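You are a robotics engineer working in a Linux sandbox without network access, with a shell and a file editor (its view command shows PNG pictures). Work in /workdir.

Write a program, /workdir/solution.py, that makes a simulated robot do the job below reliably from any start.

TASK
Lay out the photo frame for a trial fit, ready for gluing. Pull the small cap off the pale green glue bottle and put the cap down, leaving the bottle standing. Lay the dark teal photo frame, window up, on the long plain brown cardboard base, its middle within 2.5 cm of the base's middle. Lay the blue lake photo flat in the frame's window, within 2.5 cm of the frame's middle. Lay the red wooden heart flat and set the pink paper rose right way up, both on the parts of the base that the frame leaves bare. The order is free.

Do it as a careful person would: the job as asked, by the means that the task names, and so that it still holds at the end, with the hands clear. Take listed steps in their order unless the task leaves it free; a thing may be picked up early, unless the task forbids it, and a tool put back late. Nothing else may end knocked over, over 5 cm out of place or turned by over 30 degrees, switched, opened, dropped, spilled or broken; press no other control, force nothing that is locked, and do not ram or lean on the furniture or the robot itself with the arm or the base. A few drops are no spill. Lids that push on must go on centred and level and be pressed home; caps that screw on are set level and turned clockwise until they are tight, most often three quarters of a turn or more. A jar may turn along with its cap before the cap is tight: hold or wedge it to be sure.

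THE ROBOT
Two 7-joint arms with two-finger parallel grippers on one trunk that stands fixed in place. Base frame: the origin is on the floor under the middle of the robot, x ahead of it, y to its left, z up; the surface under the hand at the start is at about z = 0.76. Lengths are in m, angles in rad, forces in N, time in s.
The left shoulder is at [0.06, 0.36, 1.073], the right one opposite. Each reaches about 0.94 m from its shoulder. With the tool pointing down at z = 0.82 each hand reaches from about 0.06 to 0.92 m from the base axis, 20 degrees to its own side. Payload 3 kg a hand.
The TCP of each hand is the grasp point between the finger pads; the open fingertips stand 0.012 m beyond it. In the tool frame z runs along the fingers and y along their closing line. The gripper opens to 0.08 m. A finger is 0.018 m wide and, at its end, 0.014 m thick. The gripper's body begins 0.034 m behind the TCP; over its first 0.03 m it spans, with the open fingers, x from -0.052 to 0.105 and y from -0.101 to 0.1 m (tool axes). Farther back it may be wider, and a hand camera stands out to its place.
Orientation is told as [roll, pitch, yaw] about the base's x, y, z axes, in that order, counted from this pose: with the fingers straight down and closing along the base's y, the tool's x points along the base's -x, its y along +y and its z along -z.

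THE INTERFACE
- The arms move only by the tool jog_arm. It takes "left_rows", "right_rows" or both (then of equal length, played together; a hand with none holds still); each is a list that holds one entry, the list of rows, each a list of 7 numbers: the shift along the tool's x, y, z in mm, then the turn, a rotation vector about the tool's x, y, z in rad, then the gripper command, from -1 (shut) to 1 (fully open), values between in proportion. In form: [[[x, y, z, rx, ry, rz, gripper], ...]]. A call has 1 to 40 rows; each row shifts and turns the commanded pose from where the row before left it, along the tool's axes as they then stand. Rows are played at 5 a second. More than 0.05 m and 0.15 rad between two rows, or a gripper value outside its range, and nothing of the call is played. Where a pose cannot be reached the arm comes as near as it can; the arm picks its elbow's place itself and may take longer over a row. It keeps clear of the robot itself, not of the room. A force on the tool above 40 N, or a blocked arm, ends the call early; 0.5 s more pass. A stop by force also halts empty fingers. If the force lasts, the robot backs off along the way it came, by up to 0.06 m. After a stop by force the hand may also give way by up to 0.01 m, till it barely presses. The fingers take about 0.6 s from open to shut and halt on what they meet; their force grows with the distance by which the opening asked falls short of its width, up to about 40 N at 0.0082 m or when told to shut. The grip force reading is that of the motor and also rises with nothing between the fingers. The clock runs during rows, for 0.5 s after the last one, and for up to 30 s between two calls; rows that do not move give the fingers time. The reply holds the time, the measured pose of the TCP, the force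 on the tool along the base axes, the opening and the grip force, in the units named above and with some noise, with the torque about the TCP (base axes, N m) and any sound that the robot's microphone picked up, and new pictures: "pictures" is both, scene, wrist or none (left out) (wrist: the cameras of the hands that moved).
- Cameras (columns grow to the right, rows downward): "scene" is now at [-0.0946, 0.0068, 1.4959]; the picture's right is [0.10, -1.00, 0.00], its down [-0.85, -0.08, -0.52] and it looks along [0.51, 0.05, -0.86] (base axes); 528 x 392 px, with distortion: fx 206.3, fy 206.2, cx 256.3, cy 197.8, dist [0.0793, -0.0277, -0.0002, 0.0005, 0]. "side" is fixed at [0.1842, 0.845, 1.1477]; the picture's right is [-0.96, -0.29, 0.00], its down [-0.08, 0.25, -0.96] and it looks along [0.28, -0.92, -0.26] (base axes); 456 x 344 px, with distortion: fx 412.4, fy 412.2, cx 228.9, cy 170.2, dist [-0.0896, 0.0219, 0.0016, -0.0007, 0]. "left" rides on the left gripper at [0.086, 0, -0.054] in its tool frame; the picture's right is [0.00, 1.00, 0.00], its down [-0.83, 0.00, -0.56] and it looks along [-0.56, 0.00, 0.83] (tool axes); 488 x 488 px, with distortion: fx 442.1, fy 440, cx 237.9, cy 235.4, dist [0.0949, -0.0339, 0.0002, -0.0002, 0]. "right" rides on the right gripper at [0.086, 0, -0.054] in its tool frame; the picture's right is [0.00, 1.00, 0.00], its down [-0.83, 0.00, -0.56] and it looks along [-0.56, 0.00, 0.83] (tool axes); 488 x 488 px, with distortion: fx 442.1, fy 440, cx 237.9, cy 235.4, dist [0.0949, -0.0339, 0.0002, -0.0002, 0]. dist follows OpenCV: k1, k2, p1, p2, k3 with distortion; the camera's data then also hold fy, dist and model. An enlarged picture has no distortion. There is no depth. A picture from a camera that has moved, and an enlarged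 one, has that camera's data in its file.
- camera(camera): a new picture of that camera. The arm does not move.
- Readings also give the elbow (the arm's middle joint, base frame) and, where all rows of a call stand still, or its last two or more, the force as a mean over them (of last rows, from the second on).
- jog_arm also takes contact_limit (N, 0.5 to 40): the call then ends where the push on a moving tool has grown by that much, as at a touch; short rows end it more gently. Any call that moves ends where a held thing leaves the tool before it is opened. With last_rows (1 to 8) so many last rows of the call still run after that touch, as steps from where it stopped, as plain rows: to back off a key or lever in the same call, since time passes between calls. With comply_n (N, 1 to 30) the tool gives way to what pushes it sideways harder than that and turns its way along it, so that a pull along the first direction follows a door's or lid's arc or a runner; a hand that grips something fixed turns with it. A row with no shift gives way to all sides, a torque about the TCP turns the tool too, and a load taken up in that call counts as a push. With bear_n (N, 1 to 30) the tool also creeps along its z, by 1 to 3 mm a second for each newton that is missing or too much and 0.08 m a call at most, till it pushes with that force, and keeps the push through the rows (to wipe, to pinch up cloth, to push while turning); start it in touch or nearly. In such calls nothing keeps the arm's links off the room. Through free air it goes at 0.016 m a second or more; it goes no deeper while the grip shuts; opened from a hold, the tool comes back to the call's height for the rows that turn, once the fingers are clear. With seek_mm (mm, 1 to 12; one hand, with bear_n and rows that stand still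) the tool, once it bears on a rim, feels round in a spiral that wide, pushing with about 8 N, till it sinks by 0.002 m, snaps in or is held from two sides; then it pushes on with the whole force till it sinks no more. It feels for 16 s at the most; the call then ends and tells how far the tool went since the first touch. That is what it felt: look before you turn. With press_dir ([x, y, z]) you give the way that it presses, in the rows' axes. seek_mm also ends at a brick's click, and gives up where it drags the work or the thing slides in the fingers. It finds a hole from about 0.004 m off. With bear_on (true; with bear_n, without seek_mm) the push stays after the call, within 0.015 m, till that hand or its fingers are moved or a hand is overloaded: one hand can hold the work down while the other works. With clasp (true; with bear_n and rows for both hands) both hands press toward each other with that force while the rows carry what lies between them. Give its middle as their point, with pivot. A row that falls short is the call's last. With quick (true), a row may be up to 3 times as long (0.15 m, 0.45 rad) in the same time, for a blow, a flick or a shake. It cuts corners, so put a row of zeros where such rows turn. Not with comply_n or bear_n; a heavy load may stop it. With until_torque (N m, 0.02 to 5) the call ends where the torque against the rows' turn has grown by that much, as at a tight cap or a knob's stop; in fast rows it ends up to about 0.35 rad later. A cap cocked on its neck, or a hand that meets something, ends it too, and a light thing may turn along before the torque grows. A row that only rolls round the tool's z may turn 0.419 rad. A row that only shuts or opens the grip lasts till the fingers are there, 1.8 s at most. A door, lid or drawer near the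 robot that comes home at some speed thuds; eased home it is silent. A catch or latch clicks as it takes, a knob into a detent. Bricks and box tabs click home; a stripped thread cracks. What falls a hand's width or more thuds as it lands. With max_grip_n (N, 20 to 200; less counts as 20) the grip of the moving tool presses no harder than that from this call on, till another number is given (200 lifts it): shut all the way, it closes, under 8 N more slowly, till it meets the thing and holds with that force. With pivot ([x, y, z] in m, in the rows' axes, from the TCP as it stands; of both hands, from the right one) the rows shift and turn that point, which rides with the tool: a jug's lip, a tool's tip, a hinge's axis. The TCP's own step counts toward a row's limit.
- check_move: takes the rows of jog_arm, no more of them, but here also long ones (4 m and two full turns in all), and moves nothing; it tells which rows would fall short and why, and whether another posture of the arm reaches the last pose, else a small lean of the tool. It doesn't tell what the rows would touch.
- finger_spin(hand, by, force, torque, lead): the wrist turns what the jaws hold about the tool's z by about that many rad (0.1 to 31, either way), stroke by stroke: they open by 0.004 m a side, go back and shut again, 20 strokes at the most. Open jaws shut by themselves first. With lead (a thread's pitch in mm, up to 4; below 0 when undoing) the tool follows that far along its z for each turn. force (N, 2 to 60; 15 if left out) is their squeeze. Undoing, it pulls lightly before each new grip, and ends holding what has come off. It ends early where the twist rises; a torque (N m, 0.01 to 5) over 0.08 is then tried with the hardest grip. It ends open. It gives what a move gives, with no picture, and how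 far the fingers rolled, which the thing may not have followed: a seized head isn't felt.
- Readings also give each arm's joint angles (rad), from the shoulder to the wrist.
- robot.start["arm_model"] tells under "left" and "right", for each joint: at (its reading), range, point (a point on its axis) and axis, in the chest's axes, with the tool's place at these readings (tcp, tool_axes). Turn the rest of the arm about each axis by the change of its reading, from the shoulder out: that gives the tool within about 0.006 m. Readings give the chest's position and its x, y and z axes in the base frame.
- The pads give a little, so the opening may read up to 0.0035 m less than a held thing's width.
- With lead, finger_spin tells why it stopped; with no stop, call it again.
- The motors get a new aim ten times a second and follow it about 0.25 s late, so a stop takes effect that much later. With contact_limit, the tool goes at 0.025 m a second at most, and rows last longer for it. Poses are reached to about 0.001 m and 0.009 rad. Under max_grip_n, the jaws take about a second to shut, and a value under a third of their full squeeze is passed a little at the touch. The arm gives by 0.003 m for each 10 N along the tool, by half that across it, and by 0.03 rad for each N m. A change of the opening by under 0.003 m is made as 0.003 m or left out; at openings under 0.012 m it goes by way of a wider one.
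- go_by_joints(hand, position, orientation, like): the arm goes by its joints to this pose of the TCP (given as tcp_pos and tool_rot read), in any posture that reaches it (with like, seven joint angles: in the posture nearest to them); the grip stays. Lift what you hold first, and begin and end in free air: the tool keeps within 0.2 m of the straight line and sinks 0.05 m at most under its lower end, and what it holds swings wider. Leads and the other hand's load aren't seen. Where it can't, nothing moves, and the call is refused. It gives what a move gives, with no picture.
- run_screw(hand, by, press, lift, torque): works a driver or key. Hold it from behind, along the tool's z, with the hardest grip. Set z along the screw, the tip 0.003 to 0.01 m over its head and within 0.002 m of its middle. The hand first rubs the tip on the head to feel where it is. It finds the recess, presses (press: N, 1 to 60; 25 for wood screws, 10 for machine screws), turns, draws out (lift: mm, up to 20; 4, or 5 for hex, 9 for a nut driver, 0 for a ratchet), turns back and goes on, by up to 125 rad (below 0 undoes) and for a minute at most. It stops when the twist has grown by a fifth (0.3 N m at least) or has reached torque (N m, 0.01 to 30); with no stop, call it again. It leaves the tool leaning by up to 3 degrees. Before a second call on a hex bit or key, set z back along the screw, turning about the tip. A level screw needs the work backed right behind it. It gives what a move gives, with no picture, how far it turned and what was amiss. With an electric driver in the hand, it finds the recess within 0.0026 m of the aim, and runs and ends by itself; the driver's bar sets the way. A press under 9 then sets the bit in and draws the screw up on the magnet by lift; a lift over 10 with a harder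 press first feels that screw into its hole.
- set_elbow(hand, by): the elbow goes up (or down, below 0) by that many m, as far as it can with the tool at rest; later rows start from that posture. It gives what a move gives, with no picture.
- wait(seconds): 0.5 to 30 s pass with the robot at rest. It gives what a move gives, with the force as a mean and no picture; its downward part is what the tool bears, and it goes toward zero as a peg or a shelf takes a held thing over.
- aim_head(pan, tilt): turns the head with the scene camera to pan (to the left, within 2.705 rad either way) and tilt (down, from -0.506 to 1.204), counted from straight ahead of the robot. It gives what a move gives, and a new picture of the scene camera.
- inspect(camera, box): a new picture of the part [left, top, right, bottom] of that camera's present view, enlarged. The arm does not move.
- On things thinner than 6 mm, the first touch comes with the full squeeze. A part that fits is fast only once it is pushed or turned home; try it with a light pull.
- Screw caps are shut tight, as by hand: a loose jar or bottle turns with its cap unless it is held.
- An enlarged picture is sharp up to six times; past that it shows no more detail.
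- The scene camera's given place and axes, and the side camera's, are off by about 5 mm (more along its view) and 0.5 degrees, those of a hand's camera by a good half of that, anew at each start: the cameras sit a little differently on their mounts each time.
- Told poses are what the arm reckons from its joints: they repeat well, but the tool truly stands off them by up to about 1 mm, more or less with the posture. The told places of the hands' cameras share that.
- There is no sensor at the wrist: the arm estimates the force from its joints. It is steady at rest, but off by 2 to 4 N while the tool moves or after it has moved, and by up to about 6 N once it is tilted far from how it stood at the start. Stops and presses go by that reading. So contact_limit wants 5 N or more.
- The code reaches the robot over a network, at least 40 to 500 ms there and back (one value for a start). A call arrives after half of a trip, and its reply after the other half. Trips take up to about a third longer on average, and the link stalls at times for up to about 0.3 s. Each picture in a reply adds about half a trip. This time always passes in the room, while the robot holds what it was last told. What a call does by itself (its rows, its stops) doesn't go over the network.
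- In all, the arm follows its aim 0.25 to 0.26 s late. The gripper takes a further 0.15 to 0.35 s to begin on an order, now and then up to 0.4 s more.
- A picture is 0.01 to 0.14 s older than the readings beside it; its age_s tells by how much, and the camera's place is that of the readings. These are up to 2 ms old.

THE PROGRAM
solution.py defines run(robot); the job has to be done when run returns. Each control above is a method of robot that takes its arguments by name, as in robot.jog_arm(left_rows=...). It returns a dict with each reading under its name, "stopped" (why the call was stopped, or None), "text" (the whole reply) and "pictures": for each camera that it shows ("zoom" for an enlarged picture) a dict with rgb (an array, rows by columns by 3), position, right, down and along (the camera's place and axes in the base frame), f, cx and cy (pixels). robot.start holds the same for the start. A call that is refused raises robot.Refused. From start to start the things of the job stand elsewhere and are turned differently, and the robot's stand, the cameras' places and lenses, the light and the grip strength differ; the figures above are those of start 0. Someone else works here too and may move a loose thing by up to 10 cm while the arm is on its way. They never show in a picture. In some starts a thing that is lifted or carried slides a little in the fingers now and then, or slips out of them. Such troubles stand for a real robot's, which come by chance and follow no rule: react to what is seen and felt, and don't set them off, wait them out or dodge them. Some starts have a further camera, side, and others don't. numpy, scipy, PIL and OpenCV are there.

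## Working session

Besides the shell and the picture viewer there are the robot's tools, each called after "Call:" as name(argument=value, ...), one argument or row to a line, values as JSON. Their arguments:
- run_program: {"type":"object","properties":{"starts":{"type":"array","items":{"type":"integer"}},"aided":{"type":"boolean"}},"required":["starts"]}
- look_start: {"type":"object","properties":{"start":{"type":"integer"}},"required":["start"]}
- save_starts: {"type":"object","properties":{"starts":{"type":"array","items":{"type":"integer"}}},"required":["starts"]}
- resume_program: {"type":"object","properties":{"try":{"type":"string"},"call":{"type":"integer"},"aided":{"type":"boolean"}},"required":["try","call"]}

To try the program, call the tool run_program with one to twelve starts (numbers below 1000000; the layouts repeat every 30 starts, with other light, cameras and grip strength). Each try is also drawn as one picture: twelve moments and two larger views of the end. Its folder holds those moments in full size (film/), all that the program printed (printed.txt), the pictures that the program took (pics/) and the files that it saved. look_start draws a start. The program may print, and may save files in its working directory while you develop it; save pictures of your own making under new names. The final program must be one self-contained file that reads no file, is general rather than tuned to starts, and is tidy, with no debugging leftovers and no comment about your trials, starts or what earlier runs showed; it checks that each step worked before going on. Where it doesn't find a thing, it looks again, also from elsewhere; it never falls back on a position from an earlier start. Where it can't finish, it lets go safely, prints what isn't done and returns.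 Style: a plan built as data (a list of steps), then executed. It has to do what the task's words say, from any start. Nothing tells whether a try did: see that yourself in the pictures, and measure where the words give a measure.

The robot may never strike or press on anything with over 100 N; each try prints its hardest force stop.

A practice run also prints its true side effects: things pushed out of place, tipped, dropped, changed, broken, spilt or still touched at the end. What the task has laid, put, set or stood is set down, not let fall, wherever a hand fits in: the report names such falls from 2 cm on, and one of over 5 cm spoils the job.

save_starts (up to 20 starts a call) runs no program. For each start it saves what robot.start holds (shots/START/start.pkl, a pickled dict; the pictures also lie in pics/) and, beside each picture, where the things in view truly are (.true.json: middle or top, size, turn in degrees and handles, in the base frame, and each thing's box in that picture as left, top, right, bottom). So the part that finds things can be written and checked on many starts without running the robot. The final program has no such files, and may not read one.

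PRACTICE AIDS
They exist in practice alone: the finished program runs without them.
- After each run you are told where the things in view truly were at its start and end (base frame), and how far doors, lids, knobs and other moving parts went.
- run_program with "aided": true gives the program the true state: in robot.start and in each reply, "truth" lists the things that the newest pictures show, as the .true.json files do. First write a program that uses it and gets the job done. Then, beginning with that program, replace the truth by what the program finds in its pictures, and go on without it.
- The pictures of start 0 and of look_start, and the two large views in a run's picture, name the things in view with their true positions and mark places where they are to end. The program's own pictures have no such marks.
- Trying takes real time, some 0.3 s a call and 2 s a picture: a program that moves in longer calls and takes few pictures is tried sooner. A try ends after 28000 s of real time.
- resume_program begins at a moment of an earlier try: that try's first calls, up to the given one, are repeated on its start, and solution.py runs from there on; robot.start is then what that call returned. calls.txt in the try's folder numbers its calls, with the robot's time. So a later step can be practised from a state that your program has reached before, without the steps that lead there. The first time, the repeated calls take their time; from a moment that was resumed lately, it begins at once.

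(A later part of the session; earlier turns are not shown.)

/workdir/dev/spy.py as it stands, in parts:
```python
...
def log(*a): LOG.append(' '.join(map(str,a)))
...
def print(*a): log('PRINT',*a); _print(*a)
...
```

```bash
cd /workdir; cat src/e_job.py src/g_plan.py; sed -n 303,328p src/f_work.py
```

```text
# ---------------------------------------------------------------- knowing where the things are

VIEW_DISTANCE = {'base': 0.36, 'frame': 0.26, 'photo': 0.22, 'heart': 0.18, 'rose': 0.18, 'bottle': 0.27, 'cap': 0.18}
SEEN_WITH = {'base': ('frame', 'heart', 'rose'), 'frame': ('photo',), 'photo': ('frame',)}
HIDDEN_BY = {'base': 'frame', 'cap': 'bottle'}
SURVEYED = ('frame', 'base', 'photo', 'heart', 'rose', 'bottle')  # the frame comes first, as it may hide the base
ROUND = np.arange(-180, 180, 30) * DEG


def view_of(name, thing, axes):
    """The pose with these tool axes from which the hand camera has a thing in its middle."""
    middle = thing.at + UP * SIZE[name][2] / 2
    return Pose(middle - axes @ (CAMERA_PLACE + VIEW_DISTANCE[name] * CAMERA_AXIS), axes)


def leanings(heading, place, shoulder):
    """Upright tool axes and, for a place far from or close to the shoulder, leaning ones; with their costs."""
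    outward, reach = np.sign(np.cos(heading - bearing(place - shoulder))), apart(place, shoulder)
    leans = [0, 12, 24] if reach > 0.73 else [0, -12] if reach < 0.33 else [0]
    return [(tool(heading, (90 - outward * lean) * DEG), abs(lean) / 40) for lean in leans]


def views_of(name, thing, hand, headings=ROUND):
    return [Option([view_of(name, thing, axes)], cost) for heading in headings
            for axes, cost in leanings(heading, thing.at, hand.arm.shoulder)]


class Bench:
    """What is known of the table and the things on it, and the ways of finding out."""

    def __init__(self, robot):
        self.robot = robot
        self.left, self.right = Hand(robot, 'left'), Hand(robot, 'right')
        self.things = {}
        self.last_places = {}  # where each thing was last seen close up or left; it is not sought far from there
        self.presumed = set()  # things that were handled and have not been seen since
        self.upright = set()  # things that were seen to stand and have not been handled since
        self.view, self.unseen = None, []  # a hand camera's latest chart, and what was missed in it
        self.edge = Room.PLATFORM.at[0] + Room.PLATFORM.length / 2
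        self.chart = self.free_space = None
        self.head_error = np.zeros(3)
        self.cameras_trued = self.bottle_held = False
        self.window = None  # its outline, in the frame's own axes
        self.photo_seated = False
        self.poor_views = []

    def known(self, *names):
        return all(name in self.things and name not in self.presumed for name in names)

    def note(self, name, thing):
        self.things[name], self.last_places[name] = thing, thing.at
        self.presumed.discard(name)

    def presume(self, name, place, yaw):
        self.note(name, self.lying(name, place, yaw))
        self.presumed.add(name)
        self.upright.discard(name)

    def hand_for(self, name):
        return self.left if name in ('bottle', 'cap') else self.right

    def room(self, hand, target=None):
        other = self.right if hand is self.left else self.left
        boxes = {name: box_of(name, thing) for name, thing in self.things.items()}
        if 'bottle' in boxes and not self.bottle_held and target != 'bottle':  # it is easily knocked over
            boxes['bottle'] = boxes['bottle']._replace(length=0.055, width=0.055, top=boxes['bottle'].top + 0.005)
        targets = [boxes.pop(target)] if target in boxes else []
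        return Room(self.edge, list(boxes.values()), targets, *other.balls())

    def space(self, points, *without):
        """How far places on the table are from clutter and from the known things."""
        ground = np.asarray(points) * [1, 1, 0]
        gaps = [box_gap(box_of(name, thing), ground) for name, thing in self.things.items() if name not in without]
        return np.min([self.chart.sample(self.free_space, ground + TABLE * UP - self.head_error, 0), *gaps], axis=0)

    def lying(self, name, place, yaw):
        """A thing at a place, at the height of what it would lie on there."""
        ground, height = at_height(place, 0), TABLE
        base, frame = self.things.get('base'), self.things.get('frame')
        if name not in ('base', 'bottle') and base and box_gap(box_of('base', base), ground) < 0:
            height += SIZE['base'][2]
        if name not in ('base', 'bottle', 'frame') and frame and box_gap(box_of('frame', frame), ground) < 0:
            inside = np.all(np.abs(to_local(frame, ground)[:2]) < np.array(WINDOW) / 2)
            height = frame.at[2] + (WINDOW_FLOOR if inside else SIZE['frame'][2])
        return Thing(at_height(place, height), yaw)

    def park(self, hand):
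        if not hand.is_at(hand.rest):
            hand.begin([Option([hand.rest])], self.room(hand))

    def spotted(self, view, name, allowed):
        """A thing as a chart shows it among the allowed cells, or None."""
        z = self.things[name].at[2] if name in self.things else TABLE
        cover = [box_of(other, thing) for other, thing in self.things.items() if other == HIDDEN_BY.get(name)]
        places = view.at_level(z + SIZE[name][2])
        reach = np.linalg.norm((places - self.hand_for(name).arm.shoulder)[..., :2], axis=-1)
        on_table = (places[..., 0] > self.edge - 0.02) & (places[..., 1] < 0.48) & (reach < 0.96)
        if name in self.last_places:
            on_table &= np.linalg.norm(places - self.last_places[name], axis=-1) < 0.25
        score, thing = spot(view, name, view.seen & on_table & allowed(places), z, cover)
        if score < LEAST_SCORE[name]:
            return None
        level = self.lying(name, thing.at, thing.yaw).at[2]
        return thing._replace(at=view.eye + (thing.at - view.eye) * view.scale(z) / view.scale(level))

    def survey(self, ruled_out=()):
        """Looks for all missing things with the head camera, but not at places that are ruled out."""
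        for hand in (self.right,) if self.bottle_held else (self.right, self.left):
            self.park(hand)
        pictures = [{**picture, 'position': picture['position'] + self.head_error}
                    for picture in survey_pictures(self.robot)]
        view = View(pictures, [0.7, 0.0], 1.25, 0.002)
        if self.chart is None:
            self.edge = view.table_edge(0.6, 0.14, np.linspace(-0.3, 0.3, 61)) or self.edge
        view.balance(self.edge)
        for name in SURVEYED:
            thing = self.things.get(name) or self.spotted(view, name, lambda places: np.all(
                [np.linalg.norm((places - place)[..., :2], axis=-1) > 0.04 for place in ruled_out], axis=0))
            if thing:
                self.things[name] = thing
        if self.chart is None:
            self.chart = view
            self.free_space = view.free_space(self.edge, [box_of(*item) for item in self.things.items()])

    def find(self, name, ruled_out=()):
        """Looks for a missing thing with the head camera, then with a hand camera from several places."""
        if name not in self.things:
            self.survey(ruled_out)
        hand = self.hand_for(name)
        side = np.sign(hand.arm.shoulder[1])
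        for out, across in ((0.4, 0.03), (0.4, 0.3), (0.15, 0.3), (0.15, 0.03), (0.3, -0.15), (0.3, 0.15)):
            if name in self.things:
                return
            station = Thing(np.array([self.edge + out, side * across, TABLE]), 0.0)
            hand.begin(self.shunning(views_of('base', station, hand)), self.room(hand))
            self.measure(hand, name)
        if name not in self.things:
            self.poor_views.append(hand.pose.axes)
            raise Setback(f'the {name} was not found')

    def see(self, view, name):
        """Measures a thing near where it was, or anywhere in the chart if it is missing; tells whether it shows."""
        old = self.things.get(name)
        thing = self.spotted(view, name, lambda places: old is None or np.linalg.norm(places - old.at, axis=-1) < 0.2)
        thing = thing and refine(view, name, thing)
        if thing and old and name not in PATCH:
            thing = thing._replace(yaw=old.yaw + wrap(thing.yaw - old.yaw, np.pi))
        if thing:
            self.note(name, thing)
        return bool(thing)

    def together(self, name, other):
        return ({name, other} <= set(self.things)
                and apart(self.things[other].at, self.things[name].at) < max(SIZE[name] + SIZE[other]) / 2 + 0.01)

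    def measure(self, hand, name):
        """Measures a thing, and what lies on or under it, with a hand camera; tells whether all of them show."""
        view = self.view = hand_view(hand.picture()).balance(self.edge)
        names = [name] + [other for other in SEEN_WITH.get(name, ()) if self.together(name, other)]
        self.unseen = [other for other in (*SURVEYED, 'cap') if other in names and not self.see(view, other)]
        outline = name == 'frame' and not self.unseen and window_outline(view, self.things['frame'])
        if outline:
            self.window = outline._replace(thing=Thing(to_local(self.things['frame'], outline.thing.at), 0.0))
        if name in ('frame', 'photo'):
            self.photo_seated = (len(names) == 2 and not self.unseen
                                 and lies_within(view, self.window_floor(), self.things['photo']))
        return not self.unseen

    def window_floor(self):
        frame, middle = self.things['frame'], self.window.thing.at if self.window else [0, 0]
        return Thing(to_world(frame, at_height(middle, WINDOW_FLOOR)), frame.yaw)

    def shunning(self, options):
        """Makes routes dearer that begin with a view from which something did not show or did not work."""
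        def dislike(axes):
            return 0.7 * sum(angle_between(poor, axes) < 50 * DEG for poor in self.poor_views)

        return [option._replace(cost=option.cost + dislike(option.poses[0].axes)) for option in options]

    def sight(self, hand, name, options_for):
        """Looks at a thing from the start of the best route to it; gives that route as it suits what was seen."""
        ruled_out, misses = [], 0
        for _ in range(7):
            self.find(name, ruled_out)
            hand.asked = OPEN
            try:
                hand.begin(self.shunning(options_for(self.things[name])), self.room(hand, name))
            except NoWay:
                if name in self.last_places:
                    raise
                ruled_out.append(self.things.pop(name).at)  # seen from afar only, it may be something else
                continue
            if self.measure(hand, name):
                options = options_for(self.things[name])
                near = [option for option in options if hand.is_at(option.poses[0], 0.035, 20 * DEG)]
                route = hand.arm.choose(hand.joints, near, self.room(hand, name), at_work=True) if near else None
                if route:
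                    return route
                continue
            self.poor_views.append(hand.pose.axes)
            misses += 1
            if misses % 2 == 0 or name == 'bottle':
                lost = {other: self.things.pop(other) for other in self.unseen}
                ruled_out += [lost[name].at] if name in lost and misses > 2 else []
        raise Setback(f'there was no good view of the {name}')

    def look(self, name, headings=ROUND):
        self.sight(self.right, name, lambda thing: views_of(name, thing, self.right, headings))
        return self.things[name]

    def look_at_edge(self):
        """Measures the table's front edge from above, where nothing hangs before it."""
        hand = self.right
        hand.begin(views_of('frame', Thing(np.array([self.edge, 0.02, TABLE]), 0.0), hand, [0.0]), self.room(hand))
        edge = hand_view(hand.picture()).table_edge(self.edge + 0.05, self.edge - 0.05, np.linspace(-0.07, 0.11, 61))
        if edge is None:
            raise Setback("the table's edge did not show")
        self.edge = edge

    def true_cameras(self):
        """Finds from two views of the frame how far the right hand's and the head's camera are off their places."""
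        hand = self.right
        self.find('frame')
        surveyed, frames, effects, heights = self.things['frame'], [], [], []
        for heading in (90 * DEG, -90 * DEG):
            frames.append(self.look('frame', [heading]))
            if self.window is None:
                raise Setback("the frame's window did not show")
            axes, eye = hand.pose.axes, hand.pose.at + hand.pose.axes @ CAMERA_PLACE
            ray = frames[-1].at - eye
            effects.append((axes - np.outer(ray, axes[2]) / ray[2])[:2])
            heights.append([*axes[2], -ray[2] * (1 / self.window.scale - 1)])
        height = np.mean(heights, axis=0)
        error = np.linalg.solve(np.vstack([effects[0] - effects[1], height[:3]]),
                                [*(frames[1].at - frames[0].at)[:2], height[3]])
        if np.linalg.norm(np.cross(error, CAMERA_AXIS)) > 0.011 or abs(frames[1].yaw - frames[0].yaw) > 2 * DEG:
            raise Setback('the two views of the frame do not agree')
        hand.camera_error = error
        frame = frames[1]._replace(at=frames[1].at + np.r_[effects[1] @ error, 0])
        if apart(frame.at, surveyed.at) < 0.03:
            self.head_error = at_height(frame.at - surveyed.at, 0)
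            self.edge += self.head_error[0]
            self.things = {name: thing._replace(at=thing.at + self.head_error) for name, thing in self.things.items()}
        self.things['frame'] = frame
        self.cameras_trued = True


# ---------------------------------------------------------------- the plan

Step = namedtuple('Step', 'goal hand action is_done needs', defaults=(lambda job: True,))
TRIES = 6


def trim_step(goal, name, is_done, *needs):
    return Step(goal, 'right', lambda job: job.lay_trim(name), lambda job: is_done(job, name), *needs)


def parking_step(side):
    return Step(f'take the {side} hand clear', side, lambda job: job.park(getattr(job, side)),
                lambda job: getattr(job, side).is_at(getattr(job, side).rest))


PREPARING = [
    Step('look over the table', 'right', Job.survey, lambda job: job.chart is not None),
    Step('true the cameras', 'right', Job.true_cameras, lambda job: job.cameras_trued),
    Step('hold the bottle', 'left', Job.hold_bottle, lambda job: job.bottle_held),
]
UNCAPPING = [
    Step('pull the cap off and put it down', 'right', Job.uncap, lambda job: job.cap_off, lambda job: job.bottle_held),
]
CLEARING = [
    trim_step("move the heart out of the frame's way", 'heart', Job.off_frame_place),
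    trim_step("move the rose out of the frame's way", 'rose', Job.off_frame_place),
]
LAYING = [
    Step('lay the frame on the base', 'right', Job.lay_frame, Job.frame_on_base),
    Step('lay the photo in the window', 'right', Job.lay_photo, lambda job: job.photo_seated, Job.frame_on_base),
    trim_step('lay the heart on the base', 'heart', Job.on_bare_base, Job.frame_on_base),
    Step('set the rose right way up on the base', 'right', Job.set_rose, Job.rose_is_set, Job.frame_on_base),
]
TIDYING = [
    parking_step('right'),
    Step('stand the bottle back in its place', 'left', Job.return_bottle, Job.bottle_stands_free),
    Step('see that the cap stands', 'left', Job.stand_cap, lambda job: 'cap' in job.upright,
         lambda job: job.cap_off and not job.bottle_held),
    parking_step('left'),
]
REVIEWING = [Step('look over the finished work', 'right', Job.review, lambda job: job.reviewed)]
# Later rounds of laying mend whatever has shifted meanwhile, or is found amiss in the review.
PLAN = PREPARING + UNCAPPING + CLEARING + 2 * LAYING + TIDYING + REVIEWING + 2 * LAYING + TIDYING


def carry_out(job, step):
    """Tries a step till its check holds; a step whose check already holds is passed over."""
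    job.poor_views = []
    for _ in range(TRIES):
        if step.is_done(job) or not step.needs(job):
            return
        try:
            step.action(job)
        except (Setback, job.robot.Refused) as setback:
            print(f'Trying to {step.goal}: {setback}.')
            job.let_go(step.hand)


def run(robot):
    job = Job(robot)
    for step in PLAN:
        carry_out(job, step)
    undone = [step.goal for step in UNCAPPING + LAYING + TIDYING if not step.is_done(job)]
    print('Not done: ' + '; '.join(undone) + '.' if undone else 'All done.')
        hand.jaws(OPEN)
        hand.move(backed(hand.pose, 0.08), step=0.012)
        self.sight(hand, 'bottle', lambda bottle: [Option([bottle_view(Thing(bottle.at, way))]) for way in ROUND])
        self.cap_off = nozzle_shows(self.view, self.things['bottle'])

    def bottle_stands_free(self):
        if self.bottle_held or not self.known('bottle'):
            return False
        return self.bottle_home is None or (apart(self.things['bottle'].at, self.bottle_home) < 0.03
                                            and abs(self.bottle_turn) < 20 * DEG)

    def stand_cap(self):
        if not self.stands('cap'):
            self.stand_up('cap')

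    # ---- frame, heart and rose

    def frame_on_base(self):
        frame, base = self.things.get('frame'), self.things.get('base')
        return (self.known('frame', 'base') and apart(frame.at, base.at) < 0.012
                and abs(wrap(frame.yaw - base.yaw - np.pi / 2, np.pi)) < 15 * DEG)

    def frame_goal(self):
        """The frame lies across the base, which leaves both ends of the base bare."""
        if self.frame_on_base():
            return self.things['frame']
```

```bash
cd /workdir; cat src/b_arm.py; cat dev/spy.py; cat dev/exp_photo2.py; cat dev/mka.sh; ls dev; ls runs | tail -20
```

```text
# ---------------------------------------------------------------- arm model and choice of routes

# Points on the skin of the hand without its fingers: body, side block and camera.
HAND_SKIN = np.vstack([
    lattice([-0.022, 0.022], np.linspace(-0.1, 0.1, 11), [-0.037]),
    lattice([-0.032, 0.032], np.linspace(-0.102, 0.102, 9), [-0.07, -0.11]),
    lattice([-0.052], [-0.017, 0, 0.017], [-0.035, -0.07]),
    lattice([0.055, 0.083, 0.108], [-0.013, 0.013], [-0.05, -0.08])])
FINGER_SKIN = lattice([-0.009, 0.009], np.linspace(-0.058, 0.058, 5), [0.012])
LINK_RADII = np.array([0.045, 0.05, 0.055, 0.06, 0.06, 0.06, 0.06, 0.06, 0.07])

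Option = namedtuple('Option', 'poses cost note', defaults=(0.0, None))
Route = namedtuple('Route', 'poses note joints straight merit')


class Arm:
    """Kinematics of one arm, for many postures at once."""

    def __init__(self, model, chest):
        self.rest = np.array(model['at'])
        self.low, self.high = np.array(model['range']).T
        self.points = np.array(model['point']) + chest
        self.axes = np.array(model['axis']) / np.linalg.norm(model['axis'], axis=1)[:, None]
        self.cross = [np.cross(np.eye(3), axis) for axis in self.axes]
        self.tcp = np.array(model['tcp']) + chest
        self.tool_axes = np.array(model['tool_axes']).T
        self.shoulder = self.points[0]
        self.seeds = np.random.default_rng(0).uniform(
            [-1.6, -0.3, -1.6, 0.9, -2.6, 0.3, -3.3], [1.6, 1.2, 1.6, 2.4, 2.6, 2.4, 1.8], (14, 7))

    def forward(self, joints):
        """TCP, tool axes, joint points and joint axes of each posture."""
        spin, shift = np.tile(np.eye(3), (len(joints), 1, 1)), np.zeros((len(joints), 3))
        points, axes = [], []
        for angle, point, axis, cross in zip((joints - self.rest).T, self.points, self.axes, self.cross):
            points.append(spin @ point + shift)
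            axes.append(spin @ axis)
            angle = angle[:, None, None]
            spin = spin @ (np.eye(3) + np.sin(angle) * cross + (1 - np.cos(angle)) * (cross @ cross))
            shift = points[-1] - spin @ point
        return spin @ self.tcp + shift, spin @ self.tool_axes, np.stack(points, 1), np.stack(axes, 1)

    def follow(self, joints, goal, centring=0.0):
        """One least-motion step toward the goal poses; also gives the miss before the step."""
        at, axes, points, spins = self.forward(joints)
        turn = Rotation.from_matrix(goal.axes @ axes.transpose(0, 2, 1)).as_rotvec()
        miss = np.hstack([goal.at - at, 0.3 * turn])
        rates = np.concatenate([np.cross(spins, at[:, None] - points), 0.3 * spins], 2)
        drift = -centring * ((2 * joints - self.high - self.low) / (self.high - self.low)) ** 3
        wanted = (miss - np.einsum('nj,njk->nk', drift, rates))[..., None]
        for _ in range(2):
            square = rates.transpose(0, 2, 1) @ rates + 1e-5 * np.eye(6)
            step = drift + (rates @ np.linalg.solve(square, wanted))[..., 0]
            stopped = ((joints <= self.low) & (step < 0)) | ((joints >= self.high) & (step > 0))
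            if not stopped.any():
                break
            rates[stopped] = 0
        step /= np.maximum(1, np.abs(step).max(1, keepdims=True) / 0.4)
        return np.clip(joints + step, self.low, self.high), np.linalg.norm(miss, axis=1)

    def links(self, joints):
        """Middles of balls of LINK_RADII that cover wrist, forearm and elbow."""
        at, axes, points, spins = self.forward(joints)
        elbow, wrist, sideways = points[:, 3], points[:, 4], 0.065 * spins[:, 5]
        behind = [at - back * axes[:, :, 2] for back in (0.125, 0.165, 0.215)]
        forearm = [wrist + part * (elbow - wrist) for part in (0.3, 0.6, 1.0)]
        return np.stack([*behind, wrist - sideways / 2, wrist, wrist + sideways, *forearm], 1)

    def ease(self, joints, room):
        """How well each posture keeps off joint stops, full stretch and the room: 1 is well, 0 not at all."""
        stops = np.minimum(joints - self.low, self.high - joints).min(1)
        links = self.links(joints)
        gap = np.minimum(room.gap(links, targets=False), room.robot_gap(links)) - LINK_RADII
        return np.min([0.05 + stops / 0.3, (joints[:, 3] - 0.5) / 0.3, gap.min(1) / 0.02], axis=0)

    def track(self, joints, path, room, hand_ease):
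        """Follows straight moves between poses as the controller does; gives the end and the least ease."""
        least = np.ones(len(joints))
        for start, end in zip(path, path[1:]):
            turn = Rotation.from_matrix(start.axes.transpose(0, 2, 1) @ end.axes).as_rotvec()
            least[np.linalg.norm(turn, axis=1) > 170 * DEG] = 0  # a half turn might go either way round
            count = int(1 + max(np.abs(end.at - start.at).max() / 0.04, np.abs(turn).max() / 0.2))
            for part in np.arange(1, count + 1) / count:
                goal = Pose(start.at + part * (end.at - start.at), start.axes @ turned(part * turn))
                for _ in range(3):
                    joints, miss = self.follow(joints, goal)
                least = np.min([least, self.ease(joints, room), hand_ease(goal), 2 - miss / 0.001], axis=0)
        return joints, least

    def swings(self, now, goals, room):
        """Postures for each goal pose, and the ease of going to them by the joints."""
        rows = np.repeat(np.arange(len(goals.at)), len(self.seeds))
        joints = np.tile(self.seeds, (len(goals.at), 1))
        for count in range(45):
            joints, miss = self.follow(joints, Pose(goals.at[rows], goals.axes[rows]), centring=0.25 * (count < 38))
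        ease = np.where(miss < 0.0005, 1.0, -1.0)
        for part in np.linspace(0.1, 1, 10):
            between = now + part * (joints - now)
            ease = np.min([ease, self.ease(between, room), room.travel_ease(Pose(*self.forward(between)[:2]))], axis=0)
        return rows, joints, ease

    def choose(self, now, options, room, swing=False, at_work=False):
        """The best of some routes of equal length, or None; it begins by a straight move or a swing of the joints."""
        def spread(rows):
            return [Pose(np.array([options[i].poses[k].at for i in rows]),
                         np.array([options[i].poses[k].axes for i in rows]))
                    for k in range(len(options[0].poses))]

        rows = np.arange(len(options))
        here, firsts = np.tile(now, (len(rows), 1)), spread(rows)[0]
        joints, ease = self.track(here, [Pose(*self.forward(here)[:2]), firsts], room,
                                  room.work_ease if at_work else room.travel_ease)
        if swing:
            rows, joints, ease = map(np.concatenate, zip((rows, joints, ease), self.swings(now, firsts, room)))
        straight = np.arange(len(rows)) < len(options)
        rows, joints, straight, ease = (values[ease > 0] for values in (rows, joints, straight, ease))
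        if len(rows):
            ease = np.minimum(ease, self.track(joints, spread(rows), room, room.work_ease)[1])
        if not np.any(ease > 0):
            return None
        costs = np.array([option.cost for option in options])
        merit = np.where(ease > 0, ease - costs[rows] + costs.min(), -np.inf)
        best = np.argmax(merit - 0.1 * ~straight - 0.03 * np.abs(joints - now).sum(1))
        return Route(options[rows[best]].poses, options[rows[best]].note, joints[best], straight[best], merit[best])


class Room:
    """What an arm has to keep clear of: furniture, things, the head's mast and the other arm."""

    PLATFORM = Box(np.array([-0.14, 0.0, 0.0]), 0.0, 0.6, 0.96, 0.74)
    MAST = Box(np.array([-0.13, 0.0, 0.0]), 0.0, 0.16, 0.16, 1.6)

    def __init__(self, edge, boxes, targets, balls, radii):
        self.boxes = [self.PLATFORM, self.MAST, Box(np.array([edge + 1, 0, 0]), 0.0, 2.0, 3.0, TABLE), *boxes]
        self.targets, self.balls, self.radii = targets, balls, radii

    def gap(self, points, targets=True):
        return np.min([box_gap(box, points) for box in self.boxes + (self.targets if targets else [])], axis=0)

    def robot_gap(self, points):
        square = (points ** 2).sum(-1)[..., None] + (self.balls ** 2).sum(-1) - 2 * points @ self.balls.T
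        return (np.sqrt(np.maximum(square, 0)) - self.radii).min(-1)

    def travel_ease(self, poses):
        """On the way the whole hand keeps well off everything."""
        skin = poses.at[:, None] + np.vstack([HAND_SKIN, FINGER_SKIN]) @ poses.axes.transpose(0, 2, 1)
        return (np.minimum(self.gap(skin), self.robot_gap(skin)).min(1) - 0.01) / 0.015

    def work_ease(self, poses):
        """At work the body of the hand keeps just off everything but what it is to carry."""
        skin = poses.at[:, None] + HAND_SKIN @ poses.axes.transpose(0, 2, 1)
        return np.minimum(self.gap(skin, targets=False), self.robot_gap(skin)).min(1) / 0.01




# ======== development only: logs calls, pictures and errors against the truth
import pickle, traceback
NAMES={'bottle':'glue bottle','frame':'photo frame','base':'cardboard base','photo':'lake photo','heart':'wooden heart','rose':'rolled paper rose','cap':'glue bottle cap'}
TRUTH={}; SHOTS=[]; LOG=[]
def log(*a): LOG.append(' '.join(map(str,a)))
def note(rep):
    tr=rep.get('truth')
    if tr:
        if isinstance(tr,dict): tr=tr.get('things',tr)
        for t in tr:
            if 'centre' in t: TRUTH[t['name']]=t
    return rep
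def true_thing(name):
    t=TRUTH.get(NAMES[name])
    if t is None: return None
    if name=='photo':
        c=np.array(t['own_corners']); return Thing(np.r_[c.mean(0)[:2],c[:,2].min()],bearing(c[2]+c[3]-c[1]-c[0]))
    return Thing(np.r_[t['centre'][:2],t['foot_top_z'][0]],(t['yaw']+90-5*(name=='base'))*DEG)
class Spy:
    def __init__(s,robot):
        s.r=robot; s.start=note(robot.start); s.Refused=robot.Refused; s.n=0; s.tag='survey'; s.job=None
    def __getattr__(s,k):
        def call(**a):
            s.n+=1
            rep=note(getattr(s.r,k)(**a))
            for c,p in (rep.get('pictures') or {}).items():
                SHOTS.append(dict(call=s.n,tag='survey' if c in('scene','zoom') else s.tag,cam=c,pic={k:v for k,v in p.items() if k!='rgb'},png=cv2.imencode('.png',p['rgb'])[1],truth={n:true_thing(n) and tuple(true_thing(n)) for n in NAMES},
                    known={n:tuple(t) for n,t in s.job.things.items()},edge=s.job.edge,error=getattr(s.job,c).pose.axes@getattr(s.job,c).camera_error if c in('left','right') else s.job.head_error))
            if k in('jog_arm','go_by_joints'):
                h=a.get('hand') or ('left' if 'left_rows' in a else 'right')
                log(f"  {s.n} t={rep['t']} {k[:3]} {h[0]} n={len(a.get(h+'_rows',[[]])[0])} p={rep[h+'_tcp_pos']} F={rep[h+'_contact_force']} op={rep[h+'_opening']} {rep['stopped'] or ''}")
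            return rep
        return call
_spot,_spotted,_see,_measure,_edge,_true,_carry_out,_run,_init=spot,Bench.spotted,Bench.see,Bench.measure,Bench.look_at_edge,Bench.true_cameras,carry_out,run,Job.__init__
def spot(view,name,*a):
    r=_spot(view,name,*a); view.score=r[0]; return r
def miss(name,t):
    T=true_thing(name)
    if not t: return 'NONE'
    return f'{np.round(t.at,4)} {t.yaw/DEG:.1f}'+('' if T is None else f' err {np.round(1000*(t.at-T.at),1)} {wrap(t.yaw-T.yaw,2*np.pi if name=="heart" else np.pi)/DEG*(name not in("rose","bottle")):.1f}')
def bow():
    t=TRUTH.get('lake photo')
    return '' if not t else f" corners {[round(1000*(c[2]-TABLE)) for c in t['own_corners']]} top {round(1000*(t['top_z']-TABLE))}"
def spotted(self,view,name,allowed):
    t=_spotted(self,view,name,allowed)
    if view.eye[2]>1.4: log(' survey',name,f'{view.score:.2f}',miss(name,t))
    return t
def see(self,view,name):
    r=_see(self,view,name); log(' see',self.robot.n,name,f'{view.score:.2f}',miss(name,r and self.things[name]),bow() if name=='photo' else f"tilt {TRUTH.get(NAMES['cap'],{}).get('tilt')}" if name=='cap' else ''); return r
def measure(self,hand,name):
    self.robot.tag=name; r=_measure(self,hand,name)
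    if name in('frame','photo') and self.window: log(' window',np.round(1000*self.window.thing.at[:2],1),np.round(self.window.sides,1),round(self.window.scale,3),'seated',self.photo_seated)
    return r
def look_at_edge(self):
    self.robot.tag='edge'; e=self.edge; _edge(self); log(' edge',round(e,4),'->',round(self.edge,4))
def true_cameras(self):
    _true(self); log(' trued',np.round(1000*self.right.camera_error,1),np.round(1000*self.head_error,1))
def init(self,robot): _init(self,robot); robot.job=self
Bench.spotted,Bench.see,Bench.measure,Bench.look_at_edge,Job.__init__=spotted,see,measure,look_at_edge,init
PLAN=[s._replace(action=true_cameras) if s.action is _true else s for s in PLAN]
def carry_out(job,step):
    if not step.is_done(job): log('STEP',step.goal,job.robot.n)
    _carry_out(job,step)
_print=print
def print(*a): log('PRINT',*a); _print(*a)
def run(robot):
    try: _run(Spy(robot))
    except Exception: print(traceback.format_exc())
    finally:
        open('log.txt','w').write('\n'.join(LOG)+'\n'); pickle.dump(SHOTS,open('shots.pkl','wb'))


# ======== experiment: the photo is laid off its place on purpose
ERR={0:(0,4.5),3:(0,-4.5),5:(0,-5),13:(0,5),6:(0,9),7:(0,-9),9:(14,0),12:(13,8),16:(13,-8),21:(-16,7),25:(5,22),27:(25,-35),
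     2:(0,45),8:(45,10),10:(-30,-20),11:(13,8),15:(13,-8),17:(0,9),20:(20,15),22:(-16,-7),23:(5,-30),24:(14,7),28:(30,25),29:(0,-15)}
BOT=[[0.503, 0.26], [0.726, 0.083], [0.859, 0.038], [0.661, 0.194], [0.684, 0.081], [0.687, 0.16], [0.759, 0.309], [0.712, 0.216], [0.783, 0.173], [0.801, 0.102], [0.75, 0.106], [0.828, -0.009], [0.841, 0.007], [0.581, 0.216], [0.644, 0.012], [0.886, 0.096], [0.752, 0.312], [0.915, 0.103], [0.751, -0.002], [0.735, 0.021], [0.875, 0.112], [0.78, 0.31], [0.826, 0.146], [0.724, 0.253], [0.793, 0.116], [0.635, 0.326], [0.626, 0.062], [0.701, 0.278], [0.679, 0.364], [0.786, 0.192]]
_routes=Job.photo_routes
def photo_routes(self):
    out=_routes(self)
    if getattr(self,'erred',False): return out
    self.erred=True
    k=min(range(30),key=lambda s:apart(BOT[s],self.things['bottle'].at)); e=ERR[k]; log('INJECT',k,e)
    res=[]
    for o in out:
        w=bearing(o.poses[8].axes[:,2]); d=(e[0]*flat(w)+e[1]*flat(w+np.pi/2))/1000+(0.004*UP if max(map(abs,e))>12 else 0)
        res.append(o._replace(poses=o.poses[:7]+[shifted(p,d) for p in o.poses[7:]]))
    return res
Job.photo_routes=photo_routes
PLAN=PLAN[:2]+CLEARING+LAYING[:2]
TRIES=4
cd /workdir; cat src/[a-g]_*.py > final.py; cat final.py dev/spy.py "$@" > solution.py; python3 -c "import solution"
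aided.py
chaos.py
crop.py
e1.py
e2.py
e3.py
e4.py
e5.py
e6.py
e7.py
e8.py
e9.py
exp_bottle.py
exp_cap.py
exp_cap2.py
exp_photo.py
exp_photo2.py
exp_rose.py
exp_rose2.py
exp_rose3.py
kin0.py
lay.py
mk.sh
mk2.sh
mka.sh
mkchaos.py
mm.py
mock.py
p.py
plan0.py
plan1.py
plan2.py
rect.py
rosed.py
roselog.sh
rosemock.py
roset.py
seat1.py
seat2.py
seat3.py
shots.py
slipmock.py
spy.py
stats.py
sub.py
surv2.py
v0.py
v1.py
v2.py
v3.py
w1.py
w2.py
xlib.py
036_start37
036_start39
036_start42
036_start43
036_start46
036_start51
036_start55
036_start57
037_start101
037_start102
037_start103
037_start104
037_start105
037_start106
037_start107
037_start108
037_start109
037_start110
037_start111
037_start112
```

```bash
cd /workdir; grep -n "STEP lay the heart" runs/037_start112/log.txt; awk '/STEP lay the heart/{f=1} f' runs/037_start112/log.txt | head -90 | cut -c1-200
```

```text
137:STEP lay the heart on the base 142
229:STEP lay the heart on the base 224
319:STEP lay the heart on the base 324
327:STEP lay the heart on the base 325
STEP lay the heart on the base 142
  143 t=220.9 jog r n=1 p=[0.6807, -0.3061, 0.9696] F=[-0.6, 0.5, -0.4] op=0.08 
  144 t=228.3 jog r n=20 p=[0.8782, -0.3114, 0.8563] F=[-1.6, -1.6, -0.6] op=0.08 
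 see 145 heart 0.88 [ 0.8948 -0.3075  0.76  ] 123.0 
  146 t=230.1 jog r n=4 p=[0.895, -0.3031, 0.8003] F=[0.7, 0.2, 0.4] op=0.0499 
  147 t=231.7 jog r n=1 p=[0.8951, -0.3031, 0.7911] F=[0.0, 0.3, -0.7] op=0.0499 
  148 t=236.4 jog r n=24 p=[0.8954, -0.303, 0.7751] F=[0.6, 0.2, 0.6] op=0.0499 stopped in row 21 (right hand): the force on the tool changed by as much as was asked; the commanded pose now lies on th
  149 t=237.1 jog r n=1 p=[0.8955, -0.3031, 0.7751] F=[0.8, 0.0, 0.5] op=0.0499 
  150 t=239.4 jog r n=4 p=[0.8955, -0.3033, 0.7792] F=[0.2, 0.5, -0.7] op=0.0 stopped in row 1 (right hand): the held thing left the tool; the commanded pose is now the measured one
PRINT Trying to lay the heart on the base: the fingers caught on something at the heart.
  151 t=240.7 jog r n=4 p=[0.8956, -0.3034, 0.7792] F=[0.3, 0.4, -0.7] op=0.0 
  152 t=242.1 jog r n=2 p=[0.8956, -0.3034, 0.7792] F=[0.1, 0.5, -0.9] op=0.0199 
  153 t=245.5 jog r n=14 p=[0.884, -0.3014, 0.97] F=[-1.7, 0.0, -1.5] op=0.0199 
  154 t=249.0 jog r n=4 p=[0.8713, -0.3012, 0.8548] F=[-2.9, 0.0, -0.1] op=0.08 
 see 155 heart 0.88 [ 0.8975 -0.3038  0.76  ] 120.0 
  156 t=250.9 jog r n=5 p=[0.8983, -0.301, 0.7999] F=[-1.3, 0.8, 0.5] op=0.0499 
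  157 t=251.7 jog r n=1 p=[0.8975, -0.2993, 0.7926] F=[-0.9, -0.6, 0.6] op=0.0499 
  158 t=256.7 jog r n=25 p=[0.8974, -0.2998, 0.775] F=[-1.1, 0.4, 2.2] op=0.0499 stopped in row 22 (right hand): the force on the tool changed by as much as was asked; the commanded pose now lies on t
  159 t=257.4 jog r n=1 p=[0.8974, -0.2998, 0.775] F=[-0.6, 0.4, 1.9] op=0.0499 
  160 t=260.4 jog r n=4 p=[0.8981, -0.2996, 0.7787] F=[-2.5, -0.3, 6.3] op=0.0 
PRINT Trying to lay the heart on the base: the heart is not in the fingers (opening 0.0000 m).
  161 t=261.8 jog r n=4 p=[0.8981, -0.2996, 0.7787] F=[-1.9, 0.1, 5.2] op=0.0 
  162 t=263.8 jog r n=2 p=[0.8979, -0.2995, 0.7789] F=[-0.9, 0.3, 0.0] op=0.0199 
  163 t=267.2 jog r n=14 p=[0.8855, -0.2958, 0.9664] F=[-0.7, 1.0, 0.1] op=0.0199 
  164 t=270.5 jog r n=4 p=[0.8744, -0.2972, 0.8549] F=[-0.3, -0.2, -0.8] op=0.0796 
 see 165 heart 0.89 [ 0.9012 -0.301   0.76  ] 117.0 
  166 t=272.6 jog r n=5 p=[0.9014, -0.297, 0.8004] F=[-0.3, -1.5, 1.0] op=0.0496 
  167 t=273.3 jog r n=1 p=[0.9022, -0.2979, 0.7921] F=[0.4, 0.8, 1.6] op=0.0496 
  168 t=278.4 jog r n=25 p=[0.9024, -0.2972, 0.7751] F=[-0.1, 0.6, 2.0] op=0.0496 stopped in row 22 (right hand): the force on the tool changed by as much as was asked; the commanded pose now lies on 
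  169 t=279.1 jog r n=1 p=[0.9025, -0.2974, 0.7751] F=[0.5, 0.4, 1.3] op=0.0496 
  170 t=281.5 jog r n=4 p=[0.9024, -0.2974, 0.7751] F=[0.5, 0.6, 1.1] op=0.0271 
  171 t=283.1 jog r n=12 p=[0.8894, -0.3, 0.8062] F=[1.6, 1.5, 0.5] op=0.0046 stopped in row 4 (right hand): the held thing left the tool; the commanded pose is now the measured one
PRINT Trying to lay the heart on the base: the right hand did not get there: stopped in row 4 (right hand): the held thing left the tool; the commanded pose is now the measured one.
  172 t=284.4 jog r n=4 p=[0.8894, -0.3003, 0.8065] F=[2.1, 1.4, 1.0] op=0.0 
  173 t=285.8 jog r n=2 p=[0.8894, -0.3003, 0.8065] F=[2.1, 1.3, 1.0] op=0.0199 
  174 t=289.0 jog r n=13 p=[0.8778, -0.2953, 0.9692] F=[-1.4, -1.1, -1.8] op=0.0199 
  175 t=290.4 jog r n=4 p=[0.8255, -0.3205, 1.0093] F=[0.8, 1.1, 0.2] op=0.0796 
 see 176 frame 0.58 [ 0.7227 -0.2606  0.77  ] 31.9 
 see 176 base 0.73 [ 0.7219 -0.263   0.76  ] 122.7 
  177 t=294.8 jog r n=7 p=[0.8715, -0.2828, 0.8543] F=[-0.6, 0.2, -0.3] op=0.0796 
 see 178 heart 0.89 [ 0.8994 -0.299   0.76  ] 120.0 
  179 t=296.4 jog r n=3 p=[0.8718, -0.283, 0.9694] F=[-0.6, 0.5, 0.6] op=0.0796 
  180 t=300.0 jog r n=7 p=[0.8758, -0.2934, 0.8548] F=[-0.7, -0.5, 0.3] op=0.0796 
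 see 181 heart 0.89 [ 0.8991 -0.2996  0.76  ] 120.0 
  182 t=301.7 jog r n=4 p=[0.8991, -0.2962, 0.8009] F=[-1.4, -1.5, 1.4] op=0.0496 
  183 t=302.6 jog r n=1 p=[0.8998, -0.2958, 0.7913] F=[-1.0, 0.1, 0.5] op=0.0496 
  184 t=307.4 jog r n=24 p=[0.8998, -0.295, 0.7752] F=[-2.1, -0.2, 0.9] op=0.0496 stopped in row 21 (right hand): the force on the tool changed by as much as was asked; the commanded pose now lies on 
  185 t=308.2 jog r n=1 p=[0.8999, -0.2952, 0.7752] F=[-2.3, -0.5, 1.2] op=0.0496 
  186 t=310.2 jog r n=4 p=[0.9006, -0.2954, 0.7787] F=[-3.0, 0.3, 4.6] op=0.0102 stopped in row 3 (right hand): the force on the tool passed its limit at 40 N (the readings are from after the stop); t
PRINT Trying to lay the heart on the base: the fingers caught on something at the heart.
  187 t=311.6 jog r n=4 p=[0.9011, -0.295, 0.7787] F=[-1.8, -1.9, 6.9] op=0.0 
  188 t=313.4 jog r n=2 p=[0.9008, -0.2948, 0.7787] F=[-2.6, -0.6, 0.3] op=0.0199 
  189 t=316.7 jog r n=14 p=[0.8889, -0.2918, 0.9671] F=[0.1, 0.5, -1.3] op=0.0199 
  190 t=319.8 jog r n=4 p=[0.8758, -0.2928, 0.8549] F=[0.6, 0.2, -0.1] op=0.0796 
 see 191 heart 0.89 [ 0.9079 -0.2937  0.76  ] 123.0 
  192 t=321.7 jog r n=5 p=[0.9071, -0.2904, 0.8005] F=[-1.2, 0.9, 1.1] op=0.0496 
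  193 t=322.5 jog r n=1 p=[0.9081, -0.2901, 0.792] F=[-1.3, 0.5, 0.9] op=0.0496 
  194 t=327.4 jog r n=25 p=[0.9085, -0.2897, 0.775] F=[-5.0, 0.9, 4.0] op=0.0496 stopped in row 22 (right hand): the force on the tool changed by as much as was asked; the commanded pose now lies on t
  195 t=328.2 jog r n=1 p=[0.9086, -0.2898, 0.775] F=[-0.8, 0.5, 0.9] op=0.0496 
  196 t=330.2 jog r n=4 p=[0.9091, -0.2897, 0.7786] F=[-6.7, 0.0, 7.4] op=0.0015 stopped in row 2 (right hand): the held thing left the tool; the commanded pose is now the measured one
PRINT Trying to lay the heart on the base: the fingers caught on something at the heart.
  197 t=331.6 jog r n=4 p=[0.909, -0.2897, 0.7785] F=[-2.0, -0.5, 1.3] op=0.0 
  198 t=333.0 jog r n=2 p=[0.909, -0.2898, 0.7773] F=[-1.4, -0.5, 0.9] op=0.0199 
  199 t=336.6 jog r n=15 p=[0.8972, -0.2873, 0.9716] F=[-0.3, -1.0, -1.7] op=0.0199 
  200 t=339.8 jog r n=4 p=[0.8838, -0.2887, 0.854] F=[0.6, -0.1, 1.4] op=0.08 
 see 201 heart 0.87 [ 0.9231 -0.2879  0.76  ] 135.0 
  202 t=341.7 jog r n=5 p=[0.9225, -0.2838, 0.8012] F=[-0.7, 0.5, 0.3] op=0.0499 
  203 t=342.4 jog r n=1 p=[0.9229, -0.284, 0.7914] F=[0.9, 1.3, 0.0] op=0.0499 
  204 t=347.0 jog r n=24 p=[0.9227, -0.2848, 0.7751] F=[0.2, 0.1, 1.1] op=0.0499 stopped in row 20 (right hand): the force on the tool changed by as much as was asked; the commanded pose now lies on t
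  205 t=347.9 jog r n=1 p=[0.9228, -0.2849, 0.7751] F=[0.8, 0.1, 0.8] op=0.0499 
  206 t=350.1 jog r n=4 p=[0.9235, -0.2838, 0.7792] F=[0.8, 0.7, -0.6] op=0.0036 stopped in row 2 (right hand): the held thing left the tool; the commanded pose is now the measured one
PRINT Trying to lay the heart on the base: the fingers caught on something at the heart.
  207 t=351.5 jog r n=4 p=[0.9235, -0.2839, 0.7791] F=[1.0, 0.5, -0.5] op=0.0 
  208 t=352.9 jog r n=2 p=[0.9235, -0.2839, 0.7791] F=[0.8, 0.4, -0.6] op=0.0199 
  209 t=356.1 jog r n=13 p=[0.9113, -0.2853, 0.9699] F=[0.2, 0.9, -0.5] op=0.0199 
STEP set the rose right way up on the base 209
  210 t=359.1 jog r n=12 p=[0.6063, -0.3842, 0.8535] F=[-0.1, -0.2, 0.7] op=0.08 
 see 211 rose 0.71 [ 0.6057 -0.4199  0.76  ] 0.0 
  212 t=361.6 jog r n=6 p=[0.6142, -0.433, 0.8601] F=[-0.5, -0.8, 0.1] op=0.08 
 see 213 rose 0.77 [ 0.6054 -0.4201  0.76  ] 0.0 
  214 t=363.4 jog r n=5 p=[0.6046, -0.4198, 0.7979] F=[1.1, 0.5, 2.4] op=0.043 
  215 t=364.2 jog r n=1 p=[0.6058, -0.4195, 0.7899] F=[0.1, 0.7, 1.2] op=0.043 
  216 t=368.9 jog r n=25 p=[0.6064, -0.4199, 0.7726] F=[-0.2, 1.3, 2.5] op=0.043 stopped in row 21 (right hand): the force on the tool changed by as much as was asked; the commanded pose now lies on t
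  217 t=369.8 jog r n=1 p=[0.6059, -0.42, 0.7728] F=[0.1, 1.6, 0.8] op=0.043 
  218 t=372.0 jog r n=4 p=[0.6059, -0.4198, 0.7729] F=[0.4, 1.6, 1.1] op=0.0226 
  219 t=376.5 jog r n=20 p=[0.6737, -0.1903, 0.8032] F=[0.8, -0.3, 1.0] op=0.0169 stopped in row 20 (right hand): the held thing left the tool; the commanded pose is now the measured one
PRINT Trying to set the rose right way up on the base: the right hand did not get there: stopped in row 20 (right hand): the held thing left the tool; the commanded pose is now the measured one.
  220 t=377.9 jog r n=4 p=[0.6736, -0.1902, 0.8033] F=[0.8, -0.1, 1.2] op=0.0 
  221 t=379.1 jog r n=2 p=[0.6736, -0.1902, 0.8033] F=[0.8, -0.4, 1.1] op=0.0199 
  222 t=382.3 jog r n=13 p=[0.6743, -0.1899, 0.9706] F=[-0.1, 1.7, -1.3] op=0.0199 
```

```bash
cd /workdir; python3 - <<'E'
import re,glob
# all heart grips: touch z, z after back-off, z after shut, opening
for f in sorted(glob.glob('runs/03[3-7]_start*/log.txt'))+sorted(glob.glob('runs/026_start*/log.txt')):
    L=open(f).read().split('\n')
    step=''
    for i,l in enumerate(L):
        if l.startswith('STEP'): step=l
        if 'heart' in step and 'n=4' in l and ' jog r' in l and i>2 and 'n=1' in L[i-1]:
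            def g(s):
                m=re.search(r'p=\[(.*?)\] F=\[(.*?)\] op=(\S+)',s); 
                return m and ([float(x) for x in m[1].split(',')],[float(x) for x in m[2].split(',')],float(m[3]))
            a,b,c=g(L[i-2]),g(L[i-1]),g(l)
            if a and b and c and c[0][2]<0.79:
                r=((c[0][0]-0.06)**2+(c[0][1]+0.36)**2)**.5
                print(f[5:-8],f'reach {r:.2f} z {a[0][2]:.4f} {b[0][2]:.4f} {c[0][2]:.4f} Fz {a[1][2]:5.1f} {b[1][2]:5.1f} {c[1][2]:5.1f} op {c[2]:.4f}', 'touch' if 'contact' in L[i-2] or 'touch' in L[i-2] else '')
E
```

```text
033_start70 reach 0.68 z 0.7719 0.7719 0.7729 Fz  -0.2   0.0   0.2 op 0.0000 
033_start70 reach 0.76 z 0.7722 0.7723 0.7723 Fz   0.6   0.4   0.2 op 0.0308 
033_start71 reach 0.74 z 0.7728 0.7727 0.7735 Fz   0.0   0.1  -0.8 op 0.0000 
033_start71 reach 0.76 z 0.7727 0.7727 0.7734 Fz   0.4   0.1  -0.2 op 0.0270 
033_start72 reach 0.71 z 0.7717 0.7717 0.7724 Fz   2.9   2.6   1.6 op 0.0270 
033_start73 reach 0.71 z 0.7730 0.7730 0.7734 Fz   0.9   1.0  -0.3 op 0.0306 
033_start74 reach 0.64 z 0.7723 0.7723 0.7733 Fz   0.4   0.4  -0.4 op 0.0271 
033_start75 reach 0.80 z 0.7739 0.7740 0.7742 Fz   2.1  -0.8  -1.1 op 0.0270 
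033_start76 reach 0.73 z 0.7722 0.7722 0.7726 Fz   2.1   1.7   0.1 op 0.0268 
033_start77 reach 0.74 z 0.7724 0.7725 0.7729 Fz   2.0   2.0   0.4 op 0.0270 
033_start78 reach 0.82 z 0.7737 0.7737 0.7737 Fz  -1.0  -0.8  -0.5 op 0.0306 
033_start79 reach 0.67 z 0.7725 0.7726 0.7728 Fz  -0.9  -0.5  -1.4 op 0.0308 
033_start80 reach 0.76 z 0.7720 0.7720 0.7728 Fz   1.6   1.7  -0.6 op 0.0269 
033_start81 reach 0.74 z 0.7727 0.7728 0.7740 Fz   2.0   1.8   1.0 op 0.0270 
034_start60 reach 0.54 z 0.7725 0.7725 0.7725 Fz  -0.1  -0.6  -1.0 op 0.0270 
035_start60 reach 0.54 z 0.7725 0.7736 0.7728 Fz   0.5   0.1  -0.8 op 0.0273 
036_start30 reach 0.54 z 0.7725 0.7725 0.7734 Fz   1.4   1.1   0.3 op 0.0000 
036_start30 reach 0.45 z 0.7724 0.7733 0.7733 Fz   1.2   0.5   0.5 op 0.0270 
037_start101 reach 0.74 z 0.7722 0.7722 0.7722 Fz  -1.9  -1.7  -2.1 op 0.0000 
037_start101 reach 0.68 z 0.7724 0.7724 0.7724 Fz   0.8   0.3  -1.9 op 0.0269 
037_start102 reach 0.71 z 0.7722 0.7722 0.7727 Fz   1.1   1.0   0.5 op 0.0268 
037_start103 reach 0.71 z 0.7722 0.7722 0.7724 Fz   0.2  -0.1  -0.7 op 0.0304 
037_start104 reach 0.64 z 0.7722 0.7722 0.7729 Fz   1.2   0.9  -1.1 op 0.0269 
037_start105 reach 0.80 z 0.7738 0.7738 0.7745 Fz   1.0   0.9  -0.1 op 0.0269 
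037_start106 reach 0.73 z 0.7723 0.7723 0.7723 Fz   0.1   0.2   0.0 op 0.0272 
037_start107 reach 0.74 z 0.7722 0.7722 0.7733 Fz   0.2   0.1  -0.4 op 0.0268 
037_start108 reach 0.82 z 0.7739 0.7739 0.7739 Fz  -1.1  -1.3  -1.3 op 0.0306 
037_start109 reach 0.67 z 0.7717 0.7717 0.7717 Fz  -1.2  -1.4  -1.9 op 0.0308 
037_start110 reach 0.76 z 0.7728 0.7728 0.7731 Fz   1.1   1.0  -0.1 op 0.0270 
037_start111 reach 0.74 z 0.7726 0.7727 0.7728 Fz  -0.5  -0.8  -1.1 op 0.0269 
037_start112 reach 0.84 z 0.7751 0.7751 0.7792 Fz   0.6   0.5  -0.7 op 0.0000 
037_start112 reach 0.84 z 0.7750 0.7750 0.7787 Fz   2.2   1.9   6.3 op 0.0000 
037_start112 reach 0.84 z 0.7751 0.7751 0.7751 Fz   2.0   1.3   1.1 op 0.0271 
037_start112 reach 0.84 z 0.7752 0.7752 0.7787 Fz   0.9   1.2   4.6 op 0.0102 
037_start112 reach 0.85 z 0.7750 0.7750 0.7786 Fz   4.0   0.9   7.4 op 0.0015 
037_start112 reach 0.87 z 0.7751 0.7751 0.7792 Fz   1.1   0.8  -0.6 op 0.0036 
026_start60 reach 0.54 z 0.7725 0.7725 0.7726 Fz   0.0   0.1  -0.5 op 0.0273 
026_start61 reach 0.62 z 0.7723 0.7723 0.7724 Fz   1.1   1.0   0.7 op 0.0278 
026_start62 reach 0.77 z 0.7719 0.7719 0.7726 Fz   2.3   1.5  -0.2 op 0.0267 
026_start63 reach 0.78 z 0.7721 0.7721 0.7726 Fz   2.1   2.0   1.3 op 0.0269 
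026_start64 reach 0.82 z 0.7752 0.7753 0.7753 Fz   0.3   0.3   0.1 op 0.0264 
026_start65 reach 0.78 z 0.7721 0.7721 0.7732 Fz   1.5   0.9   0.9 op 0.0267 
026_start66 reach 0.79 z 0.7741 0.7741 0.7744 Fz  -0.1  -0.2   0.2 op 0.0268 
026_start66 reach 0.72 z 0.7859 0.7860 0.7867 Fz   1.9   0.6   2.0 op 0.0266 
026_start67 reach 0.75 z 0.7723 0.7723 0.7727 Fz   1.0   0.4  -0.1 op 0.0268 
026_start68 reach 0.68 z 0.7722 0.7723 0.7733 Fz   0.0  -0.1   0.1 op 0.0270 
026_start69 reach 0.72 z 0.7717 0.7717 0.7717 Fz   1.6   1.3   1.1 op 0.0274 
026_start83 reach 0.62 z 0.7720 0.7720 0.7720 Fz   1.8   1.5   1.1 op 0.0273 
026_start89 reach 0.58 z 0.7721 0.7721 0.7726 Fz   1.1   1.3   0.3 op 0.0305 
```

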